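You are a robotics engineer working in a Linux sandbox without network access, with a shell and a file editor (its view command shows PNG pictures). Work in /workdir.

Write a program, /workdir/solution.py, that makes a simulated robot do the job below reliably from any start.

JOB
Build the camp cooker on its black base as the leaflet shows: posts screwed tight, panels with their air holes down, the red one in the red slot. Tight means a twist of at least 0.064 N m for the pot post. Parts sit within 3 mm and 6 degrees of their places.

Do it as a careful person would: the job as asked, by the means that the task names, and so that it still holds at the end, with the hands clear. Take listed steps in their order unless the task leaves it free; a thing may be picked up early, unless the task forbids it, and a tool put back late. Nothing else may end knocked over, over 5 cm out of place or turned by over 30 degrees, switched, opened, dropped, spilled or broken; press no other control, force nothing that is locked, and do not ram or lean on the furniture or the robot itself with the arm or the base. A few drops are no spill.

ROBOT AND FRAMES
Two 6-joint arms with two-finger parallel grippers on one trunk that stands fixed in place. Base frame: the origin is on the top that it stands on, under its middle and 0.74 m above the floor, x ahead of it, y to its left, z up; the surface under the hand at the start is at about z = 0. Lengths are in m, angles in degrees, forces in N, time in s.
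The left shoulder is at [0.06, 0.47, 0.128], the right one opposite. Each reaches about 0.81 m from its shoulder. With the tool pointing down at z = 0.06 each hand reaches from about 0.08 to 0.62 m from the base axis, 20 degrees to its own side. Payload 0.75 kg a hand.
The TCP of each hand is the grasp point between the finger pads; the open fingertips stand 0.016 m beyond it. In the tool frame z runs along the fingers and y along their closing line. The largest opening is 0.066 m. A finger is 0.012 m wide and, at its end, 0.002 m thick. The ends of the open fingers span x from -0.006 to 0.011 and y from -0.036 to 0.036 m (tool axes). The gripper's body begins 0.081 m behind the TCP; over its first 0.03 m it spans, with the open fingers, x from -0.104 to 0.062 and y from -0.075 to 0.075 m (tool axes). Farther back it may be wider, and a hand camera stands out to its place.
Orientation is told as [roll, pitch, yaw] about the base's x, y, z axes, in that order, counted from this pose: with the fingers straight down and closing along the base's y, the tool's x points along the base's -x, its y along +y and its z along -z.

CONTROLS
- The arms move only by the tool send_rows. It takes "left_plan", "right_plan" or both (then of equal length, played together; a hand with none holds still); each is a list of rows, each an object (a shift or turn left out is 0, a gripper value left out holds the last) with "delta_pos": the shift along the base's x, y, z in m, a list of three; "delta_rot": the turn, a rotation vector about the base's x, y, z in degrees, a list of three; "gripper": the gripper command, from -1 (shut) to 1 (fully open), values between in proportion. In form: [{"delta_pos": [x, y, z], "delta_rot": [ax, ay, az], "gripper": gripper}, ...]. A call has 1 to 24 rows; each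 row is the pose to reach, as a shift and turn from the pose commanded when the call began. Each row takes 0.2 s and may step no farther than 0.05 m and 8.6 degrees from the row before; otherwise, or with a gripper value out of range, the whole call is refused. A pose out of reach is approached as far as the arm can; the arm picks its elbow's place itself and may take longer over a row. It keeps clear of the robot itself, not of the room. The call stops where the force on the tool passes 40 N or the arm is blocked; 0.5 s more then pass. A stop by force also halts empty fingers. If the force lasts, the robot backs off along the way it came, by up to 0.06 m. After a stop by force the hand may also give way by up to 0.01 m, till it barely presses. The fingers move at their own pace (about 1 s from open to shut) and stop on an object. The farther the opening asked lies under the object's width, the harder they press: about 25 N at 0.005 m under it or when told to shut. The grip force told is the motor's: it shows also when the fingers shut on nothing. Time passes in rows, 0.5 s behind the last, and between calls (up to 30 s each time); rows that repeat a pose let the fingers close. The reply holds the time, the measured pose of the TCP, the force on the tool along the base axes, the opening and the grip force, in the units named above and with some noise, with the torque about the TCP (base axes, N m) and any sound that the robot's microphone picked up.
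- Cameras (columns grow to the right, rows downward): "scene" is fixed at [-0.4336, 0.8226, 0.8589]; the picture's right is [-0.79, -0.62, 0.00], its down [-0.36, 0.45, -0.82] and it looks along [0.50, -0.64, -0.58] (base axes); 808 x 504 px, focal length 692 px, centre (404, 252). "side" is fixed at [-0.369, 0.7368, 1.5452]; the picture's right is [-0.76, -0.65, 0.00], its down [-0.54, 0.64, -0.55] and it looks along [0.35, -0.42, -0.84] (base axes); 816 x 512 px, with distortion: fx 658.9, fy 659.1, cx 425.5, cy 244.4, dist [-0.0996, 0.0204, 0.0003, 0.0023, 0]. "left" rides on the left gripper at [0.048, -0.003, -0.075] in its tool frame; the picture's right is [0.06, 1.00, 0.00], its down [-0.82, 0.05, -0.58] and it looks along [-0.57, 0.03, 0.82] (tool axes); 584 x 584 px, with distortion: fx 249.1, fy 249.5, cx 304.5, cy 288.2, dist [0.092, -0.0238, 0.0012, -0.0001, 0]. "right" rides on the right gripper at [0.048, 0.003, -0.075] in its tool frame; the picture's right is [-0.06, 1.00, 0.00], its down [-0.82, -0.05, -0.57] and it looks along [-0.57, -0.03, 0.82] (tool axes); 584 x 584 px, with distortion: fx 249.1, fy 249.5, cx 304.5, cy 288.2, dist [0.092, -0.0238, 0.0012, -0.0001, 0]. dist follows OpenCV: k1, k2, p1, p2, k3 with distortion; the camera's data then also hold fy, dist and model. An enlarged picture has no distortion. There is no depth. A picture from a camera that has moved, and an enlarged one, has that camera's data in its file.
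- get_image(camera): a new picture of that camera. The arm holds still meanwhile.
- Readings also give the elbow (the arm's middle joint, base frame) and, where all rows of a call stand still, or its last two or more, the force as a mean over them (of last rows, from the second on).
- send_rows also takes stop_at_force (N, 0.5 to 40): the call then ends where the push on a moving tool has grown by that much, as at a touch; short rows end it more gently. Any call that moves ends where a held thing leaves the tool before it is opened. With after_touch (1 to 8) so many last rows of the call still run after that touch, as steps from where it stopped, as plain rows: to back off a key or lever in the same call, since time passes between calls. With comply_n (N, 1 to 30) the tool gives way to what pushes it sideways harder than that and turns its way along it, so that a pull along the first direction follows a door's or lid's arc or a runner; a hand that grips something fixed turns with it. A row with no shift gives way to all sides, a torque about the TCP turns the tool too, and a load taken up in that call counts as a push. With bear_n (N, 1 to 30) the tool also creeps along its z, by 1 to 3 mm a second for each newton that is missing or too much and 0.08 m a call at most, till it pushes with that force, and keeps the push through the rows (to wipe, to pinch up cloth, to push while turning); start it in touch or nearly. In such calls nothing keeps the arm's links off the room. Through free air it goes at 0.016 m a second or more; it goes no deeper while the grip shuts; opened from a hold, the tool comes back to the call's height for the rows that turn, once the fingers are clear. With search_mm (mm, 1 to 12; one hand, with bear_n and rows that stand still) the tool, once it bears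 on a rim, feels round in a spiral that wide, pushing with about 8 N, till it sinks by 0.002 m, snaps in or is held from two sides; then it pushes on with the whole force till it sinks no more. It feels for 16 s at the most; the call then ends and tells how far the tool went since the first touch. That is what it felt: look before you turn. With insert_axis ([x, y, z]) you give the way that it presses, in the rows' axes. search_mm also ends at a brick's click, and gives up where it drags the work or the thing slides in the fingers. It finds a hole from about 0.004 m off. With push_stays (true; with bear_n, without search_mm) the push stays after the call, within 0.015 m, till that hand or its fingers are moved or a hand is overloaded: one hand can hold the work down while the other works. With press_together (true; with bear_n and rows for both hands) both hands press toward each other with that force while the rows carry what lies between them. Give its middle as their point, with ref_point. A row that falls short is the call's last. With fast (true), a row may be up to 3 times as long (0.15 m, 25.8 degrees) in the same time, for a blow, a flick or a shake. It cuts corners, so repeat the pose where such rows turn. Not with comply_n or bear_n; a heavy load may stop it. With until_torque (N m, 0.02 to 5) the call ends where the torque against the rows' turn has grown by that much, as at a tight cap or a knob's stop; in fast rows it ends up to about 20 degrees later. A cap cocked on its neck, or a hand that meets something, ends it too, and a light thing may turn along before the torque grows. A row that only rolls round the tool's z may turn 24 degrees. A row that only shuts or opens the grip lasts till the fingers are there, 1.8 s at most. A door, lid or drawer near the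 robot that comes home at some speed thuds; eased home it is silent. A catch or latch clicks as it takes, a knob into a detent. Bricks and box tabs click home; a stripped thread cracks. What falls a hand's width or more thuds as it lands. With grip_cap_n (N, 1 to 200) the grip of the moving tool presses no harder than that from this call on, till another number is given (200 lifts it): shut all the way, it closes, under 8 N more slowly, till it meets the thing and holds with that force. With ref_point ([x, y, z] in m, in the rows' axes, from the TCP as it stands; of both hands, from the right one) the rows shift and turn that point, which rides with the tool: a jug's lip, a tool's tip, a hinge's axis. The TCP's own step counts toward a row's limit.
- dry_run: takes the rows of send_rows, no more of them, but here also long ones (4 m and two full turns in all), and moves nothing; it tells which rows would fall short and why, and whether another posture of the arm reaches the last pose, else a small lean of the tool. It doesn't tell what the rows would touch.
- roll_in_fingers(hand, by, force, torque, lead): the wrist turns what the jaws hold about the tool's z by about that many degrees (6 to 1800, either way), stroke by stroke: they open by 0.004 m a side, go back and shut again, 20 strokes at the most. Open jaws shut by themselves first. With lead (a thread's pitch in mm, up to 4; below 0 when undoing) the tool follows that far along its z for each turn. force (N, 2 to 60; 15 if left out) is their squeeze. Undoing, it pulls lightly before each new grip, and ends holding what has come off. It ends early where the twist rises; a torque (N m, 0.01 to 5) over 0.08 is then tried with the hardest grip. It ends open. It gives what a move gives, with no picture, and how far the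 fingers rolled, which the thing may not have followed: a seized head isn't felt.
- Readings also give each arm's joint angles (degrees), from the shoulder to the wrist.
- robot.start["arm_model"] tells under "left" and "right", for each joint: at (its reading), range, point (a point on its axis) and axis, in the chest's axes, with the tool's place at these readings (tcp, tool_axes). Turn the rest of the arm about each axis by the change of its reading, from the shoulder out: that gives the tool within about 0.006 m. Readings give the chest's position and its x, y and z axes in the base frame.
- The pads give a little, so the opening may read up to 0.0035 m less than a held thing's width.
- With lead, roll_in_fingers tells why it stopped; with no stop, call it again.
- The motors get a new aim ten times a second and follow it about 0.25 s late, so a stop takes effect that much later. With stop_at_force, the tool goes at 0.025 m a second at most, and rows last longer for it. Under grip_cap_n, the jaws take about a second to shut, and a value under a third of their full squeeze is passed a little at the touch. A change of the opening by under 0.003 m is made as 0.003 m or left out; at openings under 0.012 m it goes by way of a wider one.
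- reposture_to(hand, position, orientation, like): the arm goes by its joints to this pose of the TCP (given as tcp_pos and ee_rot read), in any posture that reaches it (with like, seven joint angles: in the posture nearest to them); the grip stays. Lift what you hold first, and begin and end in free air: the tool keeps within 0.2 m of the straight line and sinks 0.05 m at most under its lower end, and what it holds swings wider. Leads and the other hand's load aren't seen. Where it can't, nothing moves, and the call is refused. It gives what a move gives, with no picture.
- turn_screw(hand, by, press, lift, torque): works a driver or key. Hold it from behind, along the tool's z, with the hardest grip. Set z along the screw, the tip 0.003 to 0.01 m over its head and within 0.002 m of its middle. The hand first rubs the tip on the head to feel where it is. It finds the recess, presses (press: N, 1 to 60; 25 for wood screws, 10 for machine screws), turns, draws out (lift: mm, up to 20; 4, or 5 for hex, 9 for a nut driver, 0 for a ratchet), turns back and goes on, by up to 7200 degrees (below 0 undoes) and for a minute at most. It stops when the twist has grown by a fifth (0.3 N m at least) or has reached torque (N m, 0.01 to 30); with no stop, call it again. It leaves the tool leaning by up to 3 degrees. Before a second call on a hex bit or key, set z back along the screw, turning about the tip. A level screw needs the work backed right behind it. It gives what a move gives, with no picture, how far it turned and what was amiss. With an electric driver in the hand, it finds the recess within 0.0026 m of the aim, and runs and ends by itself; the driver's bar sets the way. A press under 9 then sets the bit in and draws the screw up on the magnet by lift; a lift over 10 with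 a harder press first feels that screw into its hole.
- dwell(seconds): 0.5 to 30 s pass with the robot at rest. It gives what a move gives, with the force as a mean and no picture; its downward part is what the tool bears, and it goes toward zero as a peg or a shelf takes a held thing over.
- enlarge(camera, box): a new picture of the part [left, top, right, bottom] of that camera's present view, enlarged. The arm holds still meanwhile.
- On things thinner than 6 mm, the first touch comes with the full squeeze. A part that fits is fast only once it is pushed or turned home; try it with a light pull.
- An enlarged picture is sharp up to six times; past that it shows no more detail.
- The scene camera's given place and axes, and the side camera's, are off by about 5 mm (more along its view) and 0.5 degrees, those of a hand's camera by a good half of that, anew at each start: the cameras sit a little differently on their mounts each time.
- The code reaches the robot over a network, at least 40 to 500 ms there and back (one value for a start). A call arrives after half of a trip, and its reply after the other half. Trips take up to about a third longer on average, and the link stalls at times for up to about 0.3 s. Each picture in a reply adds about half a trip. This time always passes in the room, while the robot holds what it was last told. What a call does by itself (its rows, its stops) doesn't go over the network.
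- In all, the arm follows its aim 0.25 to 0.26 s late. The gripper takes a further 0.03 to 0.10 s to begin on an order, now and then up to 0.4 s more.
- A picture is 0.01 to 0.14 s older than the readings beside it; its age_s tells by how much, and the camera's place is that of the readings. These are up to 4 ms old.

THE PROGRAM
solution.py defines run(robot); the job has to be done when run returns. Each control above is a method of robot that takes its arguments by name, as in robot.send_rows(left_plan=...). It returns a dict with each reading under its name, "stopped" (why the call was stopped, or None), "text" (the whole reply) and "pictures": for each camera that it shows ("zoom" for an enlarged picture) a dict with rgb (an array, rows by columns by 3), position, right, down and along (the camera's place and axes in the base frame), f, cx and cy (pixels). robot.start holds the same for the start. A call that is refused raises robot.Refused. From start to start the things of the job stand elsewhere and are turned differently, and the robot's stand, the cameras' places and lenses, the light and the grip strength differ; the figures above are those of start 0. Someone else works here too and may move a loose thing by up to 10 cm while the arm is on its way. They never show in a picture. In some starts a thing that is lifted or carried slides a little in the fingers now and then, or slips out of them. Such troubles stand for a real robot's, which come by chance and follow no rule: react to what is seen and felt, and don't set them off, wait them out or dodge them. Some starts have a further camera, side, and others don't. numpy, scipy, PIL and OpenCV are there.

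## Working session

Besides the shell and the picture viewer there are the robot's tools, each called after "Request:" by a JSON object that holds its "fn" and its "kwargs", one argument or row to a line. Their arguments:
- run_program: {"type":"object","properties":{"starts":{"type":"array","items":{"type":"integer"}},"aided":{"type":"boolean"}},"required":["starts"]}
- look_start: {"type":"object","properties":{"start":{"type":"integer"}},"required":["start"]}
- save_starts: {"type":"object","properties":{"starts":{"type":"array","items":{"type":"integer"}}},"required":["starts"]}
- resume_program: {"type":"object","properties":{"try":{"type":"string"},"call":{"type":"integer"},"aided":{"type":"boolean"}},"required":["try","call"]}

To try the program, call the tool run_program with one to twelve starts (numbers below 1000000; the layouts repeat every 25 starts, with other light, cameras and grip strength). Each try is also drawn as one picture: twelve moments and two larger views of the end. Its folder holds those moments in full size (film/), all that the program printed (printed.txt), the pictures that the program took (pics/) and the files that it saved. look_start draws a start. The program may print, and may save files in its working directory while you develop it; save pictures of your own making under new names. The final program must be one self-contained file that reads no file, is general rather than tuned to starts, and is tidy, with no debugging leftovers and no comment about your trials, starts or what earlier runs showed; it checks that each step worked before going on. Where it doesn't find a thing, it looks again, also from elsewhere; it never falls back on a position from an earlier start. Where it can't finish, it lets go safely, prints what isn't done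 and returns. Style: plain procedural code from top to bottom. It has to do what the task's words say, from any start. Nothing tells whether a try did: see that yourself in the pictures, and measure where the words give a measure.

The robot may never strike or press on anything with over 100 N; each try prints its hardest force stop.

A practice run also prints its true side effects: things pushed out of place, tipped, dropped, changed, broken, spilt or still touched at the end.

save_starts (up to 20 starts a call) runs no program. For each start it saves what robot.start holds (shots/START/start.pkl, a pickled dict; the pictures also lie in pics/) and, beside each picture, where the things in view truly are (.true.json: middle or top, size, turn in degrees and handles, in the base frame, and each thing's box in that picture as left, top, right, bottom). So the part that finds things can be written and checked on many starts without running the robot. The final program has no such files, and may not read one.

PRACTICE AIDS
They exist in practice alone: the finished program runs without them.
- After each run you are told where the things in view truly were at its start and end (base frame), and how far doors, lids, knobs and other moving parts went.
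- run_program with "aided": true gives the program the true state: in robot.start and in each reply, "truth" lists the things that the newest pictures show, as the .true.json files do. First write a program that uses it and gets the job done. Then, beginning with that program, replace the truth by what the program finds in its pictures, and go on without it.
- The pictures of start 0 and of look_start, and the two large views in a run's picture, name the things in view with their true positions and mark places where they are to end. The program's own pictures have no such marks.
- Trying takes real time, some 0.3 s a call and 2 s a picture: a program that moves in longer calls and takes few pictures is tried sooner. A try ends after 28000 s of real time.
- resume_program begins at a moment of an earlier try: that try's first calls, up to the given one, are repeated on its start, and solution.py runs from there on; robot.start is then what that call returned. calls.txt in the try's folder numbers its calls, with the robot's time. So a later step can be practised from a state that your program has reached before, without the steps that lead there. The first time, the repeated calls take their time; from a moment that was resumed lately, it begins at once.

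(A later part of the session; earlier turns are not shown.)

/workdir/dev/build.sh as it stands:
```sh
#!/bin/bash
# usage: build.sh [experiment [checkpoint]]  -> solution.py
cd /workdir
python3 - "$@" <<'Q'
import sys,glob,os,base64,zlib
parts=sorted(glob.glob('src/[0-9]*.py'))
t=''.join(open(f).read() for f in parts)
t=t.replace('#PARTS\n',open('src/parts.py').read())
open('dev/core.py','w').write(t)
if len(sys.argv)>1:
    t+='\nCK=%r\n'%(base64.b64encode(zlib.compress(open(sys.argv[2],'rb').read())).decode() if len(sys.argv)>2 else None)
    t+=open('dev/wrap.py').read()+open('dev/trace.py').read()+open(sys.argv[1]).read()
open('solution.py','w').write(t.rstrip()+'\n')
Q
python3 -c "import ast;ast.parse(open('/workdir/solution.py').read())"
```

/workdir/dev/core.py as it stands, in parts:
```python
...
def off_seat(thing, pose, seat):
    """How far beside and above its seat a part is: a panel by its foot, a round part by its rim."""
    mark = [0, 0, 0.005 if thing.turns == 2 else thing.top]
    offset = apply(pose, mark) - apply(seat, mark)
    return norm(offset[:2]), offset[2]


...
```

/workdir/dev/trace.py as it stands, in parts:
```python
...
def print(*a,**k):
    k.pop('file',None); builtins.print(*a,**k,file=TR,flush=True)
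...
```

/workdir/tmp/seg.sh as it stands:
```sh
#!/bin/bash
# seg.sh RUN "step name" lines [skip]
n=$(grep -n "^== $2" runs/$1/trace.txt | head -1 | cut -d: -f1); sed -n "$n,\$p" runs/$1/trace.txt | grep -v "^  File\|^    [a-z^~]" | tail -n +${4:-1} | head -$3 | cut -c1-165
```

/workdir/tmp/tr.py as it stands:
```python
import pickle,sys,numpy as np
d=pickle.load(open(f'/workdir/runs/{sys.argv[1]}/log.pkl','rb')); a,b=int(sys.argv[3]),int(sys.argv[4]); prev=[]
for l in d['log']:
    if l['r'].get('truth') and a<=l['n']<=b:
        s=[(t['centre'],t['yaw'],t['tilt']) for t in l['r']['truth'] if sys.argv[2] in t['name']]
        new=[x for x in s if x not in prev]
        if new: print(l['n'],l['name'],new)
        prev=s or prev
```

```bash
cd /workdir/tmp && sed -i "s#sub('#sub('src/#" e1.py && python3 e1.py && cd .. && dev/build.sh && cat dev/planchk.py | head -40; python3 tmp/tr.py 034_start141 "tall wind" 530 560 | cut -c1-250 | head; tmp/seg.sh 034_start141 "tall panel at 0" 45 | grep -v "settle\|grip  " | tail -32
```

```text
from off import *
import json,time
NAMES={'pot post':POST,'priming pan':PAN,'red can stove':STOVE,'copper filler cover':COVER,'pot ring':RING,'tall windscreen panel':TALL_PANEL,'low windscreen panel':RED_PANEL,'blue brew pot':POT,'blue brew lid':LID}
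def setup(k):
    st=pickle.load(open(f'/workdir/shots/{k}/start.pkl','rb')); cell.left,cell.right=cell.arms=[new_arm(st,h) for h in('left','right')]
    T={}
    for f in ('scene','side','left','right'):
        try: J=json.load(open(f'/workdir/shots/{k}/pics/000_{f}.true.json'))
        except FileNotFoundError: continue
        for t in J['things']: T[(t['name'],tuple(t['centre']))]=t
    cell.parts=[]; cell.snags=[]
    for t in T.values():
        c=t['centre']
        if t['name']=='cooker base': cell.base=shift(c[0],c[1],MAT)
        else:
            th=NAMES[t['name']]; P=shift(c[0],c[1],c[2]-t['size'][2]/2)@spin((t['yaw']+(90 if th is RING else 180 if th is POT else 0))*DEG)
            if th is POT: P=P@shift(0.0145)
            cell.parts.append(SimpleNamespace(thing=th,pose=P,carrier=None))
slot=lambda a: spin(a*DEG)@shift(SLOT_RADIUS,0,PLATE)@spin(90*DEG)
SEATS=[(POST,spin(a*DEG)@shift(STUD_RADIUS,0,PLATE)) for a in(-120,0,120)]+[(PAN,shift(z=PLATE)),(STOVE,shift(z=PLATE+.0024)),(COVER,shift(z=PLATE+.0414)),(RING,shift(z=PLATE+.0695))]+[(TALL_PANEL,slot(a)) for a in(-60,-120,0,60,120)]+[(RED_PANEL,slot(180)),(POT,shift(z=PLATE+.0733)@spin(90*DEG)),(LID,shift(z=PLATE+.135))]
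def describe(arm,T,th,w,part):
    q=posture(arm,T); return f'head {bearing(-T[:3,0])/DEG:5.0f} tilt {180-tilt_of(T)/DEG:3.0f} elb {q[2]/DEG:3.0f} roll {q[5]/DEG:4.0f} room {np.sort(clearances(apply(T,hand_points(w)),obstacles(part)))[:3]*1e3}'
if __name__=='__main__':
  for k in sys.argv[1:]:
    setup(k); print('start',k,cell.base[:2,3],len(cell.parts))
    for th,seat in SEATS:
        c=[p for p in cell.parts if p.thing is th and p.carrier is None]
        if not c: continue
        part=min(c,key=lambda p:p.pose[1,3]); t=time.time(); pl=plan_move(part,seat)
        if pl is None: print(th.name,'NONE')
        else: print(f'{th.name:10s} {pl.arm.hand:5s} cost {pl.cost:5.1f} pick',describe(pl.arm,pl.start@pl.grip,th,th.clear,part),'| put',describe(pl.arm,cell.base@pl.seat@pl.grip,th,min(th.width+.008,WIDEST),part),f'{time.time()-t:.1f}s')
        part.pose,part.carrier=seat,'base'
530 send_rows [([0.373, -0.124, 0.062], -149.0, 0), ([0.296, -0.124, 0.062], -29.0, 0), ([0.4, 0.239, 0.051], 0.0, 6), ([0.4, 0.284, 0.051], 0.0, 6), ([0.4, 0.329, 0.051], 0.0, 6)]
531 send_rows [([0.298, -0.12, 0.061], -30.0, 6), ([0.399, 0.237, 0.052], 0.0, 3)]
532 send_rows [([0.408, 0.244, 0.052], 1.0, 1)]
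533 send_rows [([0.407, 0.264, 0.046], 0.0, 32), ([0.4, 0.285, 0.051], 0.0, 7)]
 RECOVER tall panel c532 t849 Lost('a part slipped out of the left hand') open 0.0
 look_for tall panel c534 t852 [391.4 253.6 41.2]
      fit258 c541 v[174, 175, 173] tall panel share 0.40 n 100 at [395.22 232.81  39.64] tilt 8.1 d [ 0.2  -1.21 -2.37 -0.83  0.07 -0.02]
   examine tall panel True 0.28 [395.2 232.8 39.6]
      fit259 c541 v[174, 175, 173] tall panel share 0.49 n 119 at [390.34 250.57   2.15] tilt 2.9 d [-0.46 -3.1  -2.67 -2.4   0.34  0.25]
   examine tall panel True 0.29 [390.3 250.6 2.1]
      fit260 c541 v[175, 174] tall panel share 0.00 n 0 at [388.4  386.45  13.37] tilt 1.9 d [ 0.  0. -0.  0.  0.  0.]
   examine tall panel True 0.09 [388.4 386.4 13.4]
      fit261 c541 v[173, 174, 175] tall panel share 0.51 n 123 at [391.01 125.58  14.52] tilt 14.5 d [-0.46 -4.81  2.11 -3.51  0.58  1.32]
   examine tall panel True 0.00 [391.0 125.6 14.5]
      fit262 c541 v[173, 174, 175] tall panel share 0.35 n 69 at [390.2   84.1   10.24] tilt 5.2 d [ 0.67  0.9   0.64  0.1  -0.32  0.56]
   examine tall panel True 0.06 [390.2 84.1 10.2]
      fit263 c541 v[174, 173, 175] tall panel share 0.38 n 85 at [474.15  96.72   6.09] tilt 6.5 d [-0.32 -1.32 -1.06 -1.67  0.12  0.44]
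   examine tall panel False 0.14 [474.1 96.7 6.1]
      fit264 c541 v[174, 173, 175] tall panel share 0.36 n 78 at [507.44 130.41   8.01] tilt 4.0 d [-1.82 -1.84  0.29 -0.44  0.57 -1.58]
   examine tall panel False 0.14 [507.4 130.4 8.0]
      fit265 c541 v[174, 175, 173] tall panel share 0.48 n 129 at [477.03 154.4    8.  ] tilt 11.7 d [ 1.6  -2.72 -2.45 -0.67 -0.55 -1.89]
   examine tall panel False 0.13 [477.0 154.4 8.0]
      fit266 c541 v[174, 173, 175] tall panel share 0.54 n 134 at [472.45 128.98  13.29] tilt 10.4 d [-0.98 -5.93  1.92 -3.93 -0.13 -4.01]
   examine tall panel False 0.10 [472.4 129.0 13.3]
      fit267 c541 v[174, 173, 175] tall panel share 0.63 n 152 at [400.57 166.87   0.33] tilt 5.3 d [ 3.67 -4.9  -4.47 -2.69 -3.08  1.1 ]
   examine tall panel False 0.31 [400.6 166.9 0.3]
      fit268 c541 v[173, 174, 175] tall panel share 0.40 n 85 at [396.56 130.7    3.11] tilt 2.4 d [-0.64 -5.31 -4.6  -2.57  0.82  0.68]
   examine tall panel False 0.00 [396.6 130.7 3.1]
   found [397.3 174.1 9.0] tilt 0
 take tall panel c541 t864 left cost 5.0 at [397.3 174.1 9.0] grip [0.0 0.0 77.0] lean 30
      fit269 c544 v[176] tall panel share 0.18 n 14 at [405.46 166.03   9.08] tilt 6.6 d [ 8.19 -8.03  0.08  6.57  0.25  3.09]
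      fit270 c544 v[176] tall panel share 0.16 n 12 at [412.9  167.03   9.05] tilt 7.1 d [15.63 -7.02  0.05  7.12  0.29  4.11]
      fit271 c544 v[176] tall panel share 0.19 n 15 at [405.81 165.2    9.03] tilt 5.1 d [ 8.54 -8.86  0.03  5.12  0.21  1.54]
the tall panel is not where it was
 RECOVER tall panel c544 t873 Lost('the tall panel is not where it was') open 22.4
 look_for tall panel c546 t876 [397.3 174.1 9.0]
```

```bash
cd /workdir/dev && ls ../shots | tr '\n' ' '; (python3 planchk.py 0 1 2 3 4 5 | grep -v "^tall\|^red" | cut -c1-150 > ../tmp/pa.txt &  python3 planchk.py 6 7 8 9 10 11 | grep -v "^tall\|^red" | cut -c1-150 > ../tmp/pb.txt; wait); cat ../tmp/pa.txt ../tmp/pb.txt | awk '{print $1,$2,$3,$4,$5}' | paste - - - - - - - - - - | cut -c1-330
```

```text
0 1 10 11 12 13 14 15 16 17 18 19 2 20 21 22 23 24 3 4 5 6 7 8 9 start 0 [ 0.34 -0.06]	post right cost 1.0 pick	post left cost 1.8 pick	post left cost 0.7 pick	pan right cost 14.8 pick	stove right cost 12.8 pick	cover right cost 16.3 pick	ring right cost 0.6 pick	pot right cost 0.8 pick	lid left cost 4.6 pick
start 1 [ 0.34 -0.06]	post right cost 1.1 pick	post left cost 1.8 pick	post left cost 0.7 pick	pan right cost 15.5 pick	stove right cost 12.8 pick	cover right cost 16.3 pick	ring right cost 0.8 pick	pot right cost 0.8 pick	lid left cost 4.6 pick
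start 2 [ 0.34 -0.06]	post right cost 1.0 pick	post left cost 1.8 pick	post left cost 0.7 pick	pan right cost 14.7 pick	stove right cost 12.9 pick	cover right cost 16.4 pick	ring right cost 0.4 pick	pot right cost 0.8 pick	lid left cost 4.6 pick
start 3 [ 0.34 -0.06]	post right cost 1.0 pick	post left cost 1.8 pick	post left cost 0.7 pick	pan right cost 14.8 pick	stove right cost 12.8 pick	cover right cost 16.3 pick	ring right cost 0.6 pick	pot right cost 0.8 pick	lid left cost 4.6 pick
start 4 [ 0.34 -0.01]	post left cost 0.8 pick	post left cost 0.9 pick	post left cost 0.0 pick	pan right cost 14.7 pick	stove right cost 16.8 pick	cover right cost 16.4 pick	ring right cost 0.7 pick	pot right cost 1.4 pick	lid left cost 3.8 pick
start 5 [ 0.34 -0.01]	post left cost 0.8 pick	post left cost 0.9 pick	post left cost 0.0 pick	pan right cost 14.7 pick	stove right cost 16.8 pick	cover right cost 16.7 pick	ring right cost 0.3 pick	pot right cost 1.4 pick	lid left cost 3.8 pick
start 6 [ 0.34 -0.06]	post right cost 1.0 pick	post left cost 1.8 pick	post left cost 0.7 pick	pan right cost 14.8 pick	stove right cost 12.9 pick	cover right cost 16.3 pick	ring right cost 2.8 pick	pot right cost 0.8 pick	lid left cost 4.6 pick
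start 7 [ 0.34 -0.06]	post right cost 1.1 pick	post left cost 1.8 pick	post left cost 0.7 pick	pan right cost 15.0 pick	stove right cost 12.8 pick	cover right cost 16.3 pick	ring right cost 0.3 pick	pot right cost 0.8 pick	lid left cost 4.6 pick
start 8 [ 0.34 -0.06]	post right cost 1.0 pick	post left cost 1.8 pick	post left cost 0.7 pick	pan right cost 14.7 pick	stove right cost 12.9 pick	cover right cost 16.3 pick	ring right cost 0.3 pick	pot right cost 0.8 pick	lid left cost 4.6 pick
start 9 [ 0.34 -0.06]	post right cost 1.0 pick	post left cost 1.8 pick	post left cost 0.7 pick	pan right cost 14.8 pick	stove right cost 12.8 pick	cover right cost 16.3 pick	ring right cost 1.4 pick	pot right cost 0.8 pick	lid left cost 4.6 pick
start 10 [ 0.34 -0.06]	post right cost 1.1 pick	post left cost 1.8 pick	post left cost 0.7 pick	pan right cost 14.7 pick	stove right cost 12.8 pick	cover right cost 16.3 pick	ring right cost 0.6 pick	pot right cost 0.8 pick	lid left cost 4.6 pick
start 11 [ 0.34 -0.06]	post right cost 1.1 pick	post left cost 1.8 pick	post left cost 0.7 pick	pan right cost 14.7 pick	stove right cost 12.8 pick	cover right cost 16.3 pick	ring right cost 0.5 pick	pot right cost 0.8 pick	lid left cost 4.6 pick
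```

```bash
cd /workdir && cat tmp/steps.py; python3 tmp/steps.py 041 | cut -c1-200 | head -40
```

```text
import sys,re,glob
for f in sorted(glob.glob(f'/workdir/runs/{sys.argv[1]}_start*/trace.txt')):
    t=open(f,errors='ignore').read(); out=[]
    for b in t.split('\n== ')[1:]:
        name=b.split('\n')[0]; nm=re.sub(r' c\d+ t\d+','',name).replace(' degrees','').replace('tightening the post at ','T').replace('post at ','P').replace('tall panel at ','W').replace('standing the panels upright','chk').replace('the last look at the panels','last').replace(' panel','')
        a=b.count('\n take '); p=b.count('\n put '); w=b.count(' plan_wedge'); g=len(re.findall(r'grip +c\d+ t\d+ 0 ->',b)); o=len(re.findall(r'\n   creep',b))
        tries=sum(len(re.findall(r'off_seat[^\n]*\n(?= release|   creep)',x.split('\n release')[0]+'\n release')) for x in b.split('\n put ')[1:])
        out.append(f'{nm}:{a}/{tries}/{g-p}' if a else f'{nm}:{g}')
    print(f.split('/')[-2][-8:],' '.join(out))
start300 calibrating the left arm:0 finding the parts:0 P-120:1/2/0 P0:1/3/0 P120:1/14/0 T-120:6 T0:6 T120:6 pan:1/4/0 stove:1/4/0 cover:1/2/0 checking the stove:0 ring:1/2/0 W-60:2/4/9 W-120:1/2/1 W0
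start301 calibrating the left arm:0 finding the parts:0 P-120:1/2/0 P0:1/2/0 P120:1/4/0 T-120:6 T0:6 T120:6 pan:1/2/0 stove:1/2/0 cover:1/2/0 checking the stove:0 ring:1/2/0 W-60:2/5/1 W-120:1/2/3 W0:
start302 calibrating the left arm:0 finding the parts:0 P-120:1/2/0 P0:1/2/0 P120:1/3/0 T-120:6 T0:6 T120:6 pan:1/2/0 stove:3/12/0 cover:1/2/0 checking the stove:0 ring:2/2/1 W-60:2/4/4 W-120:1/5/1 W0
start303 calibrating the left arm:0 finding the parts:0 P-120:1/2/0 P0:1/2/0 P120:1/2/0 T-120:6 T0:6 T120:6 pan:1/2/0 stove:1/5/0 cover:1/2/0 checking the stove:0 ring:1/2/0 W-60:2/4/1 W-120:1/2/3 W0:
start304 calibrating the left arm:0 finding the parts:0 P-120:1/2/0 P0:1/3/0 P120:1/2/0 T-120:6 T0:7 T120:6 pan:1/2/0 stove:1/2/0 cover:1/7/0 checking the stove:0 ring:1/2/0 W-60:2/4/3 W-120:1/2/1 W0:
start306 calibrating the left arm:0 finding the parts:0 P-120:1/2/0 P0:1/3/0 P120:1/2/0 T-120:6 T0:6 T120:6 pan:1/2/0 stove:1/2/0 cover:1/2/0 checking the stove:0 ring:1/2/0 W-60:2/4/4 W-120:1/2/1 W0:
start318 calibrating the left arm:0 finding the parts:0 P-120:1/4/0 P0:1/2/0 P120:1/8/0 T-120:6 T0:6 T120:6 pan:2/3/0 stove:1/4/0 cover:3/13/0 checking the stove:4/10/0 ring:1/2/0 W-60:2/5/1 W-120:1/2
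start319 calibrating the left arm:0 finding the parts:0 P-120:1/2/0 P0:1/2/0 P120:1/12/0 T-120:6 T0:6 T120:6 pan:1/2/0 stove:2/4/0 cover:1/2/0 checking the stove:0 ring:1/2/0 W-60:2/4/4 W-120:1/2/4 W0
start321 calibrating the left arm:0 finding the parts:0 P-120:1/2/0 P0:1/2/0 P120:1/5/0 T-120:6 T0:10 T120:8 pan:1/2/0 stove:1/3/0 cover:1/2/0 checking the stove:0 ring:1/2/0 W-60:2/4/2 W-120:1/2/3 W0
start322 calibrating the left arm:0 finding the parts:0 P-120:1/2/0 P0:1/8/0 P120:1/2/0 T-120:6 T0:7 T120:7 pan:1/2/0 stove:1/2/0 cover:1/2/0 checking the stove:0 letting go:0 letting go:0 checking th
start323 calibrating the left arm:0 finding the parts:0 P-120:1/2/0 P0:1/9/0 P120:1/2/0 T-120:6 T0:6 T120:7 pan:1/2/0 stove:1/6/0 cover:1/2/0 checking the stove:0 ring:1/2/0 W-60:2/4/2 W-120:1/3/2 W0:
start324 calibrating the left arm:0 finding the parts:0 P-120:1/2/0 P0:1/2/0 P120:1/2/0 T-120:6 T0:6 T120:6 pan:1/2/0 stove:2/9/0 cover:2/5/0 checking the stove:0 ring:1/2/0 W-60:2/4/2 W-120:1/2/2 W0:
```

```bash
cd /workdir && tmp/seg.sh 041_start300 "post at 120" 140 | awk '/^== tight/{exit} {print}' | grep -v "base share" | cut -c1-140 | sed -n 8,100p
```

```text
   creep  c117 t227 off [-2.0 0.7 -1.1 0.0 0.1 -0.0] z 102.1 F [0.0 0.1 -3.1]
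      fit118 c118 v[46] post share 0.86 n 86 at [263.78 206.87  37.87] tilt 0.4 d [ 0.27  0.24  1.1  -0.11 -0.65  0.04]
 put c118 t227 [-23.5 40.7 14.0]
      fit120 c121 v[48] post share 0.91 n 91 at [314.21 -12.26  49.16] tilt 0.7 d [-0.04  0.2   0.18  0.03 -0.02  0.  ]
   creep  c122 t234 off [0.3 1.0 -2.1 0.6 0.2 0.2] z 95.2 F [-1.7 1.9 -0.7]
   settle c124 t236 off [-0.4 0.2 -1.7 0.1 0.1 -0.3] z 95.7 F [2.4 -4.0 -1.6]
   off_seat beside 0.3 above 8.8 tilt 0.1
   creep  c125 t237 off [0.7 -2.2 6.9 -0.8 -0.3 -0.4] z 91.8 F [1.2 -0.9 6.7]
   off_seat beside 2.1 above 4.9 tilt 0.8
      fit121 c126 v[49] post share 0.90 n 90 at [312.31 -15.37  28.12] tilt 0.2 d [-0.46  0.76  0.26  0.66  0.43 -0.01]
   off_seat beside 2.3 above 5.5 tilt 0.2
   creep  c127 t239 off [0.3 1.1 -1.7 0.3 -0.1 0.2] z 98.4 F [-0.1 0.0 -2.8]
      fit123 c129 v[51] post share 0.93 n 93 at [312.21 -11.89  34.55] tilt 0.3 d [-0.05  0.09  0.02  0.09  0.04  0.  ]
   creep  c130 t240 off [-0.1 -0.4 1.9 -0.2 -0.1 -0.0] z 99.3 F [1.7 -4.5 -1.4]
   settle c130 t240 off [0.0 -0.7 1.9 -0.2 -0.1 -0.0] z 99.3 F [1.7 -4.5 -1.4]
   off_seat beside 0.4 above 12.4 tilt 0.2
   creep  c131 t242 off [-0.3 -1.9 7.1 -0.7 -0.1 -0.2] z 92.0 F [0.0 0.2 5.3]
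   off_seat beside 1.8 above 5.1 tilt 0.8
      fit124 c132 v[52] post share 0.89 n 89 at [311.71 -15.58  28.04] tilt 0.5 d [-0.16  0.22  0.01  0.22  0.16 -0.01]
   off_seat beside 2.0 above 5.1 tilt 0.5
   creep  c133 t244 off [-0.9 0.1 -1.5 0.0 0.2 -0.1] z 98.9 F [0.4 0.2 -1.8]
      fit126 c135 v[54] post share 0.94 n 94 at [310.59 -12.54  35.12] tilt 0.4 d [-0.08  0.13 -0.06  0.18  0.11 -0.  ]
   creep  c136 t245 off [0.9 -0.3 1.4 -0.1 -0.2 -0.1] z 99.0 F [2.9 -3.5 -1.7]
   settle c137 t246 off [0.1 -1.1 0.8 -0.2 -0.0 0.0] z 98.4 F [2.4 -5.1 -0.6]
   off_seat beside 1.5 above 11.3 tilt 0.2
   creep  c138 t248 off [0.1 -1.5 6.7 -0.5 -0.1 0.0] z 91.7 F [0.2 0.5 6.9]
   off_seat beside 2.1 above 4.7 tilt 0.5
      fit127 c139 v[55] post share 0.87 n 87 at [311.41 -15.19  28.01] tilt 0.2 d [-0.23  0.45  0.04  0.48  0.26 -0.  ]
   off_seat beside 2.4 above 5.0 tilt 0.2
   creep  c140 t249 off [-1.3 0.2 -1.2 0.0 0.3 -0.0] z 99.4 F [0.4 -1.7 -1.9]
      fit129 c142 v[57] post share 0.92 n 92 at [309.94 -13.45  35.44] tilt 0.3 d [-0.05  0.03 -0.01  0.04  0.04 -0.  ]
   creep  c143 t250 off [0.7 -0.0 1.9 -0.1 0.0 0.0] z 99.9 F [0.6 -3.2 -1.5]
   settle c143 t250 off [0.7 -0.1 1.9 -0.1 0.0 0.0] z 99.9 F [0.6 -3.2 -1.5]
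   off_seat beside 1.6 above 12.4 tilt 0.1
   creep  c144 t252 off [0.5 -0.4 6.3 -0.2 -0.3 0.0] z 91.8 F [-0.5 1.9 5.2]
   off_seat beside 1.1 above 4.3 tilt 0.4
      fit130 c145 v[58] post share 0.90 n 90 at [313.34 -12.77  27.9 ] tilt 0.4 d [-0.03  0.03  0.1  -0.03  0.   -0.  ]
   off_seat beside 1.3 above 4.5 tilt 0.4
   creep  c146 t254 off [-2.3 0.1 -2.8 0.1 0.0 -0.1] z 98.0 F [0.6 0.1 -2.6]
      fit132 c148 v[60] post share 0.90 n 90 at [310.19 -11.9   34.12] tilt 0.2 d [-0.05  0.05 -0.08  0.1   0.07 -0.  ]
   creep  c149 t255 off [0.2 -0.2 2.0 -0.0 -0.1 -0.0] z 99.4 F [-0.7 0.4 -1.3]
   settle c149 t255 off [0.3 -0.2 2.0 -0.0 -0.1 -0.0] z 99.4 F [-0.7 0.4 -1.3]
   off_seat beside 1.1 above 12.5 tilt 0.2
   creep  c150 t257 off [-0.0 -1.8 7.0 -0.6 -0.3 -0.0] z 91.9 F [-0.8 1.1 5.6]
   off_seat beside 2.3 above 5.0 tilt 0.7
      fit133 c151 v[61] post share 0.92 n 92 at [310.64 -14.86  27.96] tilt 0.2 d [-0.22  0.41  0.04  0.43  0.24 -0.  ]
   off_seat beside 2.2 above 5.1 tilt 0.2
   creep  c152 t258 off [-0.3 1.0 -3.7 0.3 -0.0 -0.1] z 96.6 F [0.4 -0.4 -2.7]
      fit135 c154 v[63] post share 0.90 n 90 at [310.42 -11.93  33.05] tilt 0.2 d [-0.   -0.    0.04 -0.02 -0.01 -0.  ]
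   creep  c155 t260 off [0.1 0.1 3.0 -0.1 -0.1 -0.0] z 100.6 F [-1.6 3.4 -1.7]
   settle c157 t262 off [0.7 -0.5 1.1 -0.2 0.0 0.2] z 98.7 F [-0.3 -0.3 0.4]
   off_seat beside 2.2 above 11.6 tilt 0.2
   creep  c158 t263 off [1.9 -1.7 6.7 -0.6 -0.5 0.1] z 91.8 F [-0.3 0.8 6.9]
   off_seat beside 3.7 above 4.7 tilt 0.8
      fit136 c159 v[64] post share 0.88 n 88 at [314.17 -14.5   27.72] tilt 1.3 d [-1.07  1.48 -0.06  1.64  1.19 -0.03]
   off_seat beside 4.6 above 4.6 tilt 1.3
   creep  c160 t265 off [0.4 -0.3 -3.2 0.4 0.2 0.1] z 97.5 F [2.0 -4.0 -0.7]
      fit138 c162 v[66] post share 0.92 n 92 at [313.18 -13.29  33.48] tilt 0.5 d [-0.01  0.   -0.01  0.04  0.01  0.  ]
   creep  c163 t267 off [0.0 0.2 -1.3 -0.1 0.1 0.0] z 96.1 F [2.0 -4.0 -1.3]
   settle c163 t267 off [-0.1 0.1 -1.3 -0.1 0.1 0.0] z 96.1 F [2.0 -4.0 -1.3]
   off_seat beside 1.8 above 9.2 tilt 0.2
   creep  c164 t268 off [0.2 -1.0 2.7 -0.4 -0.4 0.1] z 87.7 F [0.3 -0.5 0.2]
   off_seat beside 0.8 above 0.7 tilt 0.6
      fit139 c165 v[67] post share 0.92 n 92 at [312.18 -13.37  22.98] tilt 1.3 d [ 0.24 -0.56  0.15 -0.71 -0.31 -0.01]
   off_seat beside 0.9 above 0.1 tilt 1.3
 release c165 t268
   creep  c166 t269 off [-0.2 0.3 -0.8 0.1 -0.1 0.0] z 87.2 F [-0.1 1.3 -2.0]
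   grip   c167 t271 27 -> 26.9 0.0N
   creep  c168 t273 off [-1.0 0.7 -1.4 0.1 -0.0 -0.2] z 132.8 F [0.1 -0.3 -1.6]
      fit141 c170 v[69] post share 0.90 n 90 at [311.53 -12.29  22.95] tilt 0.2 d [-0.46  0.11  2.07 -0.82 -0.2  -0.  ]
   off_seat beside 0.3 above 0.0 tilt 0.2
 seated True c170 t273
   TRUTH post [0.5 0.3 0.5] yaw -105.0 tilt 0 base [0.334, -0.055, 0.02] -90.0 panels []
   off_seat beside 0.3 above 0.0 tilt 0.2
## checkpoint 06 at call 170 clock 273.4
```

```bash
cd /workdir && cat > tmp/landing.py <<'Q'
import re,glob,numpy as np,collections
P=collections.defaultdict(list); N=collections.defaultdict(list)
for f in sum([glob.glob(f'/workdir/runs/{r}_start*/trace.txt') for r in ('037','039','041')],[]):
    t=open(f,errors='ignore').read()
    for b in re.split(r'\n take ',t)[1:]:
        name=b.split(' c')[0]
        if '\n put ' not in b: continue
        b=re.split(r'\n release|\n RECOVER',b.split('\n put ')[1])[0]
        L=[]
        for x in re.split(r'\n      fit\d+ c\d+ v\[\d+\] base',b)[1:]:
            cr=re.findall(r'creep +c\d+ t\d+ off \[(\S+) (\S+) (\S+) [^\n]*\n(?:   off_seat[^\n]*\n)?      fit',x)
            if cr: L.append([float(v) for v in cr[0][:2]])
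        N[name].append(len(L))
        P[name]+=list(zip(L,L[1:]))
for k,v in P.items():
    if v:
        a=np.array(v); x,y=a[:,0].ravel(),a[:,1].ravel()
        print(k,len(v),'coef %.2f'%(x@y/(x@x)),'rms next %.2f'%np.sqrt((y**2).mean()),'with .6: %.2f'%np.sqrt(((y-.6*x)**2).mean()),np.bincount(N[k]))
Q
python3 tmp/landing.py
```

```text
post 60 coef 0.37 rms next 1.22 with .6: 1.13 [ 0 77 15  3  6  1  1  2]
pan 1 coef 0.26 rms next 0.45 with .6: 0.56 [ 0 33  1]
stove 29 coef 0.24 rms next 0.82 with .6: 0.92 [ 1 23 20  3  1]
cover 13 coef 0.22 rms next 0.94 with .6: 1.03 [ 0 32  9  2]
ring 3 coef 0.13 rms next 0.66 with .6: 0.96 [ 0 30  3]
tall panel 106 coef 0.44 rms next 1.43 with .6: 1.29 [  2 173  10   1   0   1   0   0   0   0   0   0   0   0   0   0   6]
red panel 7 coef 0.38 rms next 0.94 with .6: 0.79 [ 0 25  3  2]
pot 14 coef 0.14 rms next 0.70 with .6: 0.88 [ 1 24 10  2]
lid 466 coef 0.36 rms next 0.98 with .6: 0.95 [ 0 30  5  0  0  1  0  2  1  0  1  5  0  2  2  1 21]
```

```bash
cd /workdir && grep -h "^ take lid\|^ take pot" runs/041_start30*/trace.txt | head -20; tmp/seg.sh 041_start300 "lid" 30 | cut -c1-120; cat dev/trace.py | cut -c1-200
```

```text
 take pot c832 t1261 right cost 0.8 at [412.4 -344.0 6.3] grip [-20.1 -34.9 58.0] lean 0
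 take lid c855 t1297 left cost 4.0 at [195.8 308.4 9.8] grip [0.0 0.0 23.0] lean 25
 take lid c880 t1347 right cost 4.4 at [336.1 -53.9 154.8] grip [0.0 0.0 23.0] lean 15
 take pot c733 t1418 right cost 1.3 at [419.4 -338.6 6.9] grip [-20.1 -34.9 58.0] lean 0
 take lid c754 t1456 left cost 4.0 at [253.7 342.5 7.9] grip [0.0 0.0 23.0] lean 25
 take lid c780 t1508 right cost 4.8 at [342.2 -48.4 154.5] grip [0.0 0.0 23.0] lean 15
 take pot c894 t1522 right cost 0.8 at [411.2 -340.9 7.5] grip [-20.1 -34.9 58.0] lean 0
 take lid c915 t1559 left cost 4.6 at [175.3 340.7 5.4] grip [0.0 0.0 23.0] lean 25
 take pot c730 t1538 right cost 1.4 at [424.4 -340.3 8.0] grip [-20.1 34.9 58.0] lean 0
 take lid c760 t1591 left cost 4.3 at [239.4 338.6 7.3] grip [0.0 0.0 23.0] lean 25
 take pot c690 t1232 right cost 1.4 at [401.0 -287.3 8.4] grip [-20.1 34.9 58.0] lean 0
 take lid c716 t1270 left cost 3.7 at [209.0 343.2 7.4] grip [0.0 0.0 23.0] lean 25
 take pot c669 t1096 right cost 1.1 at [417.0 -339.2 7.4] grip [-20.1 -34.9 58.0] lean 0
 take lid c690 t1127 left cost 4.0 at [250.3 344.2 7.2] grip [0.0 0.0 23.0] lean 25
== lid c855 t1297
 take lid c855 t1297 left cost 4.0 at [195.8 308.4 9.8] grip [0.0 0.0 23.0] lean 25
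   grip   c857 t1304 36 -> 35.7 0.1N
      fit467 c859 v[293] lid share 1.00 n 91 at [195.05 307.35   7.3 ] tilt 0.4 d [-0.09  0.08  0.04  0.48 -0.07  0.  ]
   creep  c860 t1311 off [-0.2 0.2 -0.7 0.0 -0.1 0.0] z 37.5 F [0.0 -1.8 -0.5]
   settle c860 t1311 off [-0.2 0.2 -0.7 0.0 -0.1 0.0] z 37.5 F [0.0 -1.8 -0.5]
   grip   c861 t1312 0 -> 15.7 32.2N
   creep  c862 t1314 off [-0.3 0.3 -0.1 -0.1 -0.0 0.2] z 67.0 F [0.1 -0.4 -2.6]
      fit468 c863 v[294] lid share 0.99 n 81 at [194.57 308.31  37.35] tilt 0.5 d [-0.22  0.38  0.18 -0.09  0.05  0.02]
 put c863 t1314 [0.4 -0.5 146.8]
      fit469 c866 v[295] base share 0.00 n 0 at [334.14 -54.48   9.01] tilt 0.0 d [0. 0. 0. 0. 0. 0.]
      fit470 c866 v[295] base share 0.00 n 0 at [334.14 -54.48   9.01] tilt 0.0 d [0. 0. 0. 0. 0. 0.]
      fit471 c867 v[296] lid share 0.99 n 81 at [333.75 -53.28 183.04] tilt 0.6 d [-0.03 -0.    0.12 -0.14  0.06 -0.02]
   creep  c868 t1327 off [1.1 -0.2 -0.3 0.0 -0.2 0.2] z 197.9 F [1.5 -1.4 0.2]
   settle c868 t1327 off [1.2 -0.2 -0.3 0.0 -0.2 0.2] z 197.9 F [1.5 -1.4 0.2]
   off_seat beside 1.2 above 12.7 tilt 0.2
   creep  c869 t1329 off [1.1 0.1 1.5 -0.0 -0.2 0.4] z 184.7 F [0.1 -1.0 1.3]
   off_seat beside 1.1 above -0.5 tilt 0.2
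      fit472 c870 v[297] lid share 0.98 n 80 at [335.61 -54.84 155.44] tilt 0.2 d [-0.06  0.06  0.06  0.07  0.04 -0.  ]
   off_seat beside 1.1 above -0.4 tilt 0.2
 release c870 t1329
   creep  c871 t1330 off [0.8 0.7 2.0 0.1 -0.2 0.1] z 187.8 F [-0.3 0.2 -1.0]
   grip   c872 t1332 29 -> 28.7 0.1N
   creep  c873 t1334 off [0.5 0.9 0.3 0.0 -0.1 0.1] z 218.1 F [-1.6 4.8 -2.1]
      fit473 c874 v[298] base share 0.81 n 35 at [334.27 -53.46   8.87] tilt 0.1 d [0.48 0.05 0.13 0.05 0.03 0.04]
      fit474 c875 v[299] lid share 0.98 n 85 at [336.41 -53.95 155.21] tilt 0.3 d [ 0.02 -0.05  0.3  -0.14 -0.49 -0.  ]
   off_seat beside 2.2 above -0.5 tilt 0.3
      fit475 c879 v[300] base share 0.98 n 50 at [333.84 -53.78   8.6 ] tilt 0.0 d [ 0.06 -0.5  -0.74  0.01  0.02 -0.16]
      fit476 c880 v[299, 301] lid share 0.77 n 173 at [336.15 -53.86 154.77] tilt 0.2 d [-0.19  0.04  0.2  -0.33  0.23  
      fit477 c880 v[299, 301] lid share 0.77 n 173 at [336.15 -53.86 154.77] tilt 0.2 d [-0.21 -0.01  0.2  -0.77 -0.03  
# ---- whole-job tracing
import builtins
TR=open('trace.txt','w')
def print(*a,**k):
    k.pop('file',None); builtins.print(*a,**k,file=TR,flush=True)
def say(*a): print(*a); builtins.print(*a)
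def now(): return f'c{cell.robot.n} t{cell.reading["clock"]:.0f}'
def F(x): return '['+' '.join(f'{v:.1f}' for v in x)+']'
def err(arm,goal,p): return (gap(true_tool(arm)@shift(*p),goal@shift(*p))*S6)
def _wrap(name,after=None,before=None):
    f=globals()[name]
    def g(*a,**k):
        if before: before(*a,**k)
        r=f(*a,**k)
        if after: after(r,*a,**k)
        return r
    globals()[name]=g
def _moved(tag):
    def h(r,arm,goal,*a,**k):
        p=a[0] if tag=='settle' and a else PAD
        print(f'   {tag:6s} {now()} off',F(-err(arm,goal,p)),'z %.1f'%(true_tool(arm)[2,3]*1e3),'F',F(arm.force))
    return h
_wrap('creep',_moved('creep')); _wrap('settle',_moved('settle'))
_wrap('set_opening',lambda r,arm,w,**k: print(f'   grip   {now()} {w*1e3:.0f} -> {arm.opening*1e3:.1f} {cell.reading[arm.hand+"_finger_force"]}N'))
_wrap('roll_to',lambda r,arm,part,roll,*a,**k: print(f'   roll   {now()} to {roll/DEG:.0f} at {arm.joints[5]*arm.clockwise/DEG:.0f} off',F(-err(arm,screwing_grip(arm,part,arm.joints[5]*arm.clockwise),
_wrap('take',before=lambda plan,part: print(f' take {part.thing.name} {now()} {plan.arm.hand} cost {plan.cost:.1f} at',F(plan.start[:3,3]*1e3),'grip',F(apply(plan.grip,PAD)*1e3),f'lean {180-tilt_of(pl
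_wrap('slide',before=lambda plan,part: say(f' slide {part.thing.name} {now()} {plan.arm.hand} cost {plan.cost:.1f} lean {180-tilt_of(plan.grip)/DEG:.0f}'))
_wrap('put',before=lambda plan,part: print(f' put {now()}',F(plan.seat[:3,3]*1e3)))
_wrap('release',before=lambda plan,part: print(f' release {now()}'))
_wrap('look_for',before=lambda part,last=None: say(f' look_for {part.thing.name} {now()}',None if last is None else F(last[:3,3]*1e3)),after=lambda r,part,last=None: say('   found',F(part.pose[:3,3]*1
_wrap('off_seat',lambda r,thing,pose,seat: print(f'   off_seat beside {r[0]*1e3:.1f} above {r[1]*1e3:.1f} tilt {tilt_of(pose)/DEG:.1f}'))
_wrap('is_seated',lambda r,arm,part,seat: (print(f' seated {r} {now()}'),rel(part.thing,seat)))
_wrap('examine',lambda r,views,thing,pose,racked=False: print(f'   examine {thing.name} {racked} {r[0]:.2f}',F(r[1][:3,3]*1e3)))
NAMES={'pot post':POST,'priming pan':PAN,'red can stove':STOVE,'copper filler cover':COVER,'pot ring':RING,'tall windscreen panel':TALL_PANEL,'low windscreen panel':RED_PANEL,'blue brew pot':POT,'blue
def rel(name,seat):
    b=[t for t in cell.robot.truth or [] if t['name']=='cooker base']
    if not b: return
    B=shift(*b[0]['centre'][:2],MAT)@spin((b[0]['yaw']+90)*DEG); T=[t for t in cell.robot.truth if getattr(NAMES.get(t['name']),'name',0)==name.name]
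    if T:
        t=min(T,key=lambda t:norm(apply(inv(B),t['centre'])[:2]-seat[:2,3])); print('   TRUTH',name.name,F((apply(inv(B),t['centre'])-seat[:3,3]-[0,0,t['size'][2]/2])*1e3),'yaw',t['yaw'],'tilt',t['til

_wrap('plan_wedge',lambda r,part,seat: print(f' plan_wedge {now()} {r.arm.hand} cost {r.cost:.1f} pad',F(apply(r.grip,PAD)*1e3),'axis',F(np.degrees(np.arcsin(r.grip[:2,2]))),'room',F(np.sort(clearance
_wrap('stands_firm',lambda r,part,seat,w: print(f'   firm {r} {now()} lean %.1f yaw %.2f'%(apply(inv(seat)@part.pose,[0,0,part.thing.top])[1]*1e3,wrap(bearing(part.pose[:3,0])-bearing(seat[:3,0]),np.p
_wrap('recover',before=lambda plan,part: say(f' RECOVER {part.thing.name} {now()} {__import__("sys").exc_info()[1]!r} open {plan.arm.opening*1e3:.1f}'))
```

```bash
cd /workdir && tmp/seg.sh 041_start302 "red panel" 400 | awk '/^== standing/{exit} {print}' | grep "firm\|TRUTH\|take\|plan_wedge\|seated" | cut -c1-150 | head -50
```

```text
 take red panel c683 t1239 left cost 11.8 at [396.2 104.8 9.0] grip [0.0 0.0 40.0] lean 0
 seated True c705 t1279
   TRUTH red panel [-2.0 -0.0 -0.5] yaw -90.0 tilt 6 base [0.334, -0.056, 0.02] -90.0 panels [6, 0, 0, 0, 0, 0]
   firm False c705 t1279 lean -4.5 yaw 0.04
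 plan_wedge c705 t1279 left cost 16.3 pad [0.0 0.0 43.0] axis [-1.7 15.9] room [3.2 4.2]
   firm False c717 t1295 lean -4.6 yaw 0.05
   firm False c723 t1301 lean -4.5 yaw 0.01
   firm False c731 t1310 lean -4.5 yaw 0.00
   firm False c736 t1315 lean -4.6 yaw 0.03
   firm False c742 t1322 lean -4.5 yaw 0.04
   firm False c750 t1331 lean -4.6 yaw -0.00
   firm False c755 t1337 lean -4.6 yaw 0.03
   firm False c763 t1346 lean -4.5 yaw 0.03
   firm False c768 t1351 lean -4.5 yaw 0.04
   firm False c776 t1360 lean -4.6 yaw 0.02
   firm False c782 t1366 lean -4.5 yaw 0.03
   firm False c789 t1374 lean -4.6 yaw 0.03
   firm False c794 t1379 lean -4.5 yaw 0.02
   firm False c799 t1385 lean -4.6 yaw 0.06
 seated True c802 t1388
   TRUTH red panel [-2.0 -1.0 -0.5] yaw -90.0 tilt 6 base [0.334, -0.056, 0.02] -90.0 panels [6, 0, 0, 0, 0, 0]
   firm False c802 t1388 lean -4.6 yaw 0.02
 plan_wedge c802 t1388 left cost 16.4 pad [0.0 0.0 43.0] axis [-1.7 15.9] room [3.2 4.2]
   firm False c813 t1403 lean -4.6 yaw 0.05
   firm False c818 t1408 lean -4.5 yaw 0.01
   firm False c823 t1414 lean -4.5 yaw -0.02
   firm False c827 t1417 lean -4.6 yaw 0.01
   firm False c834 t1425 lean -4.5 yaw 0.04
   firm False c840 t1431 lean -3.2 yaw 0.03
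   firm False c844 t1435 lean -3.2 yaw 0.00
   firm False c848 t1439 lean -2.9 yaw 0.03
   firm False c854 t1446 lean -4.6 yaw 0.03
   firm True c862 t1454 lean 0.3 yaw 0.31
 seated True c865 t1457
   TRUTH red panel [-0.0 0.4 0.5] yaw -89.0 tilt 0 base [0.334, -0.056, 0.02] -89.0 panels [0, 0, 0, 0, 0, 0]
   firm True c865 t1457 lean 0.2 yaw 0.35
   firm True c865 t1457 lean 0.2 yaw 0.35
```

```bash
cd /workdir && tmp/seg.sh 041_start302 "red panel" 600 | awk '/^== standing/{exit} {print}' | awk '/plan_wedge/{p=1} p' | grep "firm\|settle\| 0 -> " | cut -c1-110 | paste - - - | sed 's/  */ /g' | cut -c1-200 | head -30; cat > tmp/redw.py <<'Q'
import re,glob,collections
for f in sorted(sum([glob.glob(f'/workdir/runs/{r}_start*/trace.txt') for r in ('037','039','041')],[])):
    t=open(f,errors='ignore').read()
    if '== red panel' not in t: continue
    b=t.split('== red panel')[1].split('\n== ')[0]
    print(f.split('/')[-2],re.findall(r'plan_wedge \S+ \S+ (\S+) cost \S+ pad (\[.*?\]) axis (\[.*?\])',b)[:1],' '.join(re.findall(r'firm \w+ \S+ \S+ lean (\S+)',b)))
Q
python3 tmp/redw.py | cut -c1-200
```

```text
 settle c713 t1292 off [0.9 0.3 -0.2 0.0 -0.1 -0.1] z 71.6 F [-0.5 -1.6 0.6]	 grip c714 t1293 0 -> 2.7 33.2N	 firm False c717 t1295 lean -4.6 yaw 0.05
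 settle c719 t1298 off [0.0 0.7 -1.1 0.2 0.0 -0.0] z 70.8 F [-0.3 3.2 -1.1]	 grip c720 t1300 0 -> 2.7 32.5N	 firm False c723 t1301 lean -4.5 yaw 0.01
 settle c727 t1307 off [-0.5 0.8 -2.5 0.2 0.1 0.2] z 69.4 F [0.6 -0.1 0.4]	 grip c728 t1308 0 -> 3.0 32.8N	 firm False c731 t1310 lean -4.5 yaw 0.00
 settle c732 t1312 off [0.3 0.5 1.0 0.2 -0.0 0.1] z 72.8 F [-1.7 4.1 -0.3]	 grip c733 t1313 0 -> 2.7 33.6N	 firm False c736 t1315 lean -4.6 yaw 0.03
 settle c738 t1318 off [0.5 0.4 0.3 0.1 -0.1 0.2] z 72.0 F [-0.8 1.4 -0.6]	 grip c739 t1320 0 -> 2.4 33.2N	 firm False c742 t1322 lean -4.5 yaw 0.04
 settle c746 t1327 off [-0.1 -0.5 2.5 0.0 -0.2 -0.0] z 74.3 F [-0.1 2.7 -0.8]	 grip c747 t1329 0 -> 2.1 32.9N	 firm False c750 t1331 lean -4.6 yaw -0.00
 settle c751 t1333 off [-0.3 0.7 0.1 0.4 -0.0 -0.3] z 71.8 F [-0.4 0.8 0.7]	 grip c752 t1335 0 -> 2.4 32.9N	 firm False c755 t1337 lean -4.6 yaw 0.03
 settle c759 t1342 off [1.0 -0.6 1.7 -0.3 -0.1 0.1] z 73.6 F [1.3 -0.7 1.5]	 grip c760 t1344 0 -> 2.4 32.9N	 firm False c763 t1346 lean -4.5 yaw 0.03
 settle c764 t1347 off [-0.7 0.3 0.8 0.2 0.0 -0.0] z 72.7 F [0.0 -1.2 1.0]	 grip c765 t1349 0 -> 2.4 33.1N	 firm False c768 t1351 lean -4.5 yaw 0.04
 settle c772 t1356 off [-0.1 0.2 -0.2 0.1 0.2 0.0] z 71.6 F [-1.2 3.6 -1.0]	 grip c773 t1358 0 -> 2.4 32.9N	 firm False c776 t1360 lean -4.6 yaw 0.02
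 settle c778 t1363 off [0.2 -0.6 1.0 -0.1 0.0 0.1] z 72.8 F [-0.6 1.8 0.5]	 grip c779 t1364 0 -> 2.4 33.0N	 firm False c782 t1366 lean -4.5 yaw 0.03
 settle c785 t1371 off [0.2 -0.7 -0.5 -0.0 -0.4 -0.2] z 71.4 F [1.6 -1.2 0.8]	 grip c786 t1372 0 -> 2.7 33.2N	 firm False c789 t1374 lean -4.6 yaw 0.03
 settle c790 t1376 off [0.4 -0.7 -0.0 -0.2 -0.0 0.0] z 71.9 F [0.0 0.6 -0.6]	 grip c791 t1377 0 -> 2.7 32.9N	 firm False c794 t1379 lean -4.5 yaw 0.02
 settle c795 t1381 off [0.4 -0.7 -0.0 -0.3 0.1 0.0] z 72.0 F [0.2 -1.0 -0.1]	 grip c796 t1383 0 -> 2.4 33.3N	 firm False c799 t1385 lean -4.6 yaw 0.06
 firm False c802 t1388 lean -4.6 yaw 0.02	 settle c809 t1399 off [0.7 -0.2 -0.7 -0.0 -0.0 0.0] z 71.0 F [1.1 -5.8 0.3]	 grip c810 t1401 0 -> 2.7 33.1N
 firm False c813 t1403 lean -4.6 yaw 0.05	 settle c814 t1405 off [0.0 0.3 -0.1 -0.1 0.3 0.1] z 71.8 F [-1.7 3.5 0.2]	 grip c815 t1407 0 -> 2.4 32.8N
 firm False c818 t1408 lean -4.5 yaw 0.01	 settle c819 t1410 off [-0.5 -0.0 -1.0 0.0 0.2 -0.1] z 70.7 F [1.5 -6.0 0.0]	 grip c820 t1412 0 -> 2.4 33.3N
 firm False c823 t1414 lean -4.5 yaw -0.02	 settle c823 t1414 off [-0.4 -0.1 -0.1 -0.4 -0.0 0.1] z 71.6 F [1.5 -6.2 0.2]	 grip c824 t1416 0 -> 2.4 33.2N
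 firm False c827 t1417 lean -4.6 yaw 0.01	 settle c830 t1422 off [0.3 -0.0 -1.6 0.2 0.2 0.0] z 70.3 F [-1.6 3.7 -0.1]	 grip c831 t1423 0 -> 2.7 33.3N
 firm False c834 t1425 lean -4.5 yaw 0.04	 settle c836 t1428 off [-0.2 -0.1 -1.2 0.2 0.3 0.1] z 70.6 F [1.7 -6.1 -0.5]	 grip c837 t1430 0 -> 3.0 32.4N
 firm False c840 t1431 lean -3.2 yaw 0.03	 settle c840 t1431 off [0.0 0.5 -1.3 -0.0 -0.0 0.2] z 70.7 F [0.4 -3.6 -0.4]	 grip c841 t1434 0 -> 2.7 32.6N
 firm False c844 t1435 lean -3.2 yaw 0.00	 settle c844 t1435 off [-0.1 0.4 -1.3 -0.2 0.2 -0.1] z 70.4 F [1.1 -5.4 0.5]	 grip c845 t1438 0 -> 2.7 32.4N
 firm False c848 t1439 lean -2.9 yaw 0.03	 settle c850 t1442 off [0.6 -0.3 0.7 -0.2 0.0 0.1] z 72.6 F [-2.5 5.4 0.0]	 grip c851 t1444 0 -> 2.4 32.9N
 firm False c854 t1446 lean -4.6 yaw 0.03	 settle c858 t1451 off [0.5 0.2 0.0 0.0 0.1 0.2] z 71.7 F [-1.0 0.5 -1.4]	 grip c859 t1453 0 -> 2.7 32.9N
 firm True c862 t1454 lean 0.3 yaw 0.31	 firm True c865 t1457 lean 0.2 yaw 0.35	 firm True c865 t1457 lean 0.2 yaw 0.35
037_start200 [('right', '[-20.0 0.0 43.0]', '[-7.9 -17.0]')] -4.4 -4.4 -4.5 -2.5 -4.0 0.2 0.1 0.1 0.1
037_start201 [] 0.1 0.1 0.1 0.1
037_start203 [] 0.4 0.4 0.4 0.4
037_start204 [('left', '[0.0 0.0 43.0]', '[-1.7 15.9]')] -4.5 -4.6 -4.5 -4.3 -4.6 -4.4 -4.6 -4.6 -2.9 0.4 0.5 0.5 0.5
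037_start206 [('left', '[0.0 0.0 43.0]', '[-1.7 15.9]')] -4.5 -4.5 -4.5 -4.5 -4.5 -4.4 -2.1 -2.2 -2.2 -2.2
037_start209 [('right', '[-20.0 0.0 43.0]', '[1.7 -15.9]')] -3.4 -4.5 0.2 0.1 0.1 0.1
037_start213 [('left', '[0.0 0.0 43.0]', '[-1.7 15.9]')] -4.5 -4.5 -4.5 -4.5 -4.5 -4.5 -3.2 -4.6 -2.0 -2.1 -2.1 -2.1
037_start216 [('right', '[-20.0 0.0 43.0]', '[-7.9 -17.0]')] -4.5 -4.5 -4.5 -2.7 0.1 0.1 0.1 0.1
037_start224 [('right', '[-20.0 0.0 43.0]', '[-7.9 -17.0]')] -4.3 0.2 0.2 0.2 0.2
039_start201 [('right', '[-20.0 0.0 43.0]', '[-7.9 -17.0]')] -3.0 -4.5 -3.1 0.1 0.1 0.1 0.1
039_start202 [] 0.4 0.4 0.4 0.4
039_start207 [('right', '[-20.0 0.0 43.0]', '[-7.9 -17.0]')] -4.5 0.1 0.1 0.1 0.1
039_start208 [('right', '[-20.0 0.0 43.0]', '[-7.9 -17.0]')] -3.9 0.1 0.2 0.2 0.2
039_start210 [('right', '[-20.0 0.0 43.0]', '[-7.9 -17.0]')] -4.5 -4.5 -2.2 0.0 0.1 0.1 0.1
039_start211 [('right', '[-20.0 0.0 43.0]', '[-7.9 -17.0]')] -4.5 -2.0 0.2 0.1 0.1 0.1
039_start212 [('right', '[-20.0 0.0 43.0]', '[-7.9 -17.0]')] -4.4 0.2 0.2 0.2 0.2
039_start214 [] 0.5 0.5 0.5 0.5
039_start215 [('right', '[-20.0 0.0 43.0]', '[-7.9 -17.0]')] -4.5 0.3 0.3 0.3 0.3
039_start217 [] 0.6 0.6 0.6 0.6
039_start220 [('right', '[0.0 0.0 43.0]', '[1.7 -15.9]')] -4.6 0.2 0.2 0.2 0.2
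041_start300 [('right', '[-20.0 0.0 43.0]', '[-7.9 -17.0]')] -4.0 -1.9 -4.4 -4.4 -4.3 -4.4 0.2 0.2 0.2
041_start301 [('right', '[-20.0 0.0 43.0]', '[-7.9 -17.0]')] -4.4 -2.8 -2.5 -2.2 -2.4 0.1 0.0 0.0 0.0
041_start302 [('left', '[0.0 0.0 43.0]', '[-1.7 15.9]')] -4.5 -4.6 -4.5 -4.5 -4.6 -4.5 -4.6 -4.6 -4.5 -4.5 -4.6 -4.5 -4.6 -4.5 -4.6 -4.6 -4.6 -4.5 -4.5 -4.6 -4.5 -3.2 -3.2 -2.9 -4.6 0.3 0.2 0.2
041_start303 [('right', '[-20.0 0.0 43.0]', '[-7.9 -17.0]')] -4.2 0.2 0.1 0.1 0.1
041_start304 [('right', '[-20.0 0.0 43.0]', '[-7.9 -17.0]')] -4.5 -4.6 -2.4 0.2 0.3 0.3 0.3
041_start306 [('right', '[-20.0 0.0 43.0]', '[-7.9 -17.0]')] -3.9 -4.5 -4.4 -4.5 -4.5 -4.4 0.2 0.3 0.3 0.3
041_start318 [('right', '[-20.0 0.0 43.0]', '[-7.9 -17.0]')] -4.4 0.2 0.2 0.2 0.2
041_start321 [] 0.5 0.5 0.5 0.5
041_start323 [('right', '[-20.0 0.0 43.0]', '[-7.9 -17.0]')] -4.5 -3.2 -3.1 -4.3 -4.0 -2.4 0.3 0.4 0.4 0.4
041_start324 [('right', '[-20.0 0.0 43.0]', '[-7.9 -17.0]')] -4.5 0.0 0.1 0.1 0.1
```

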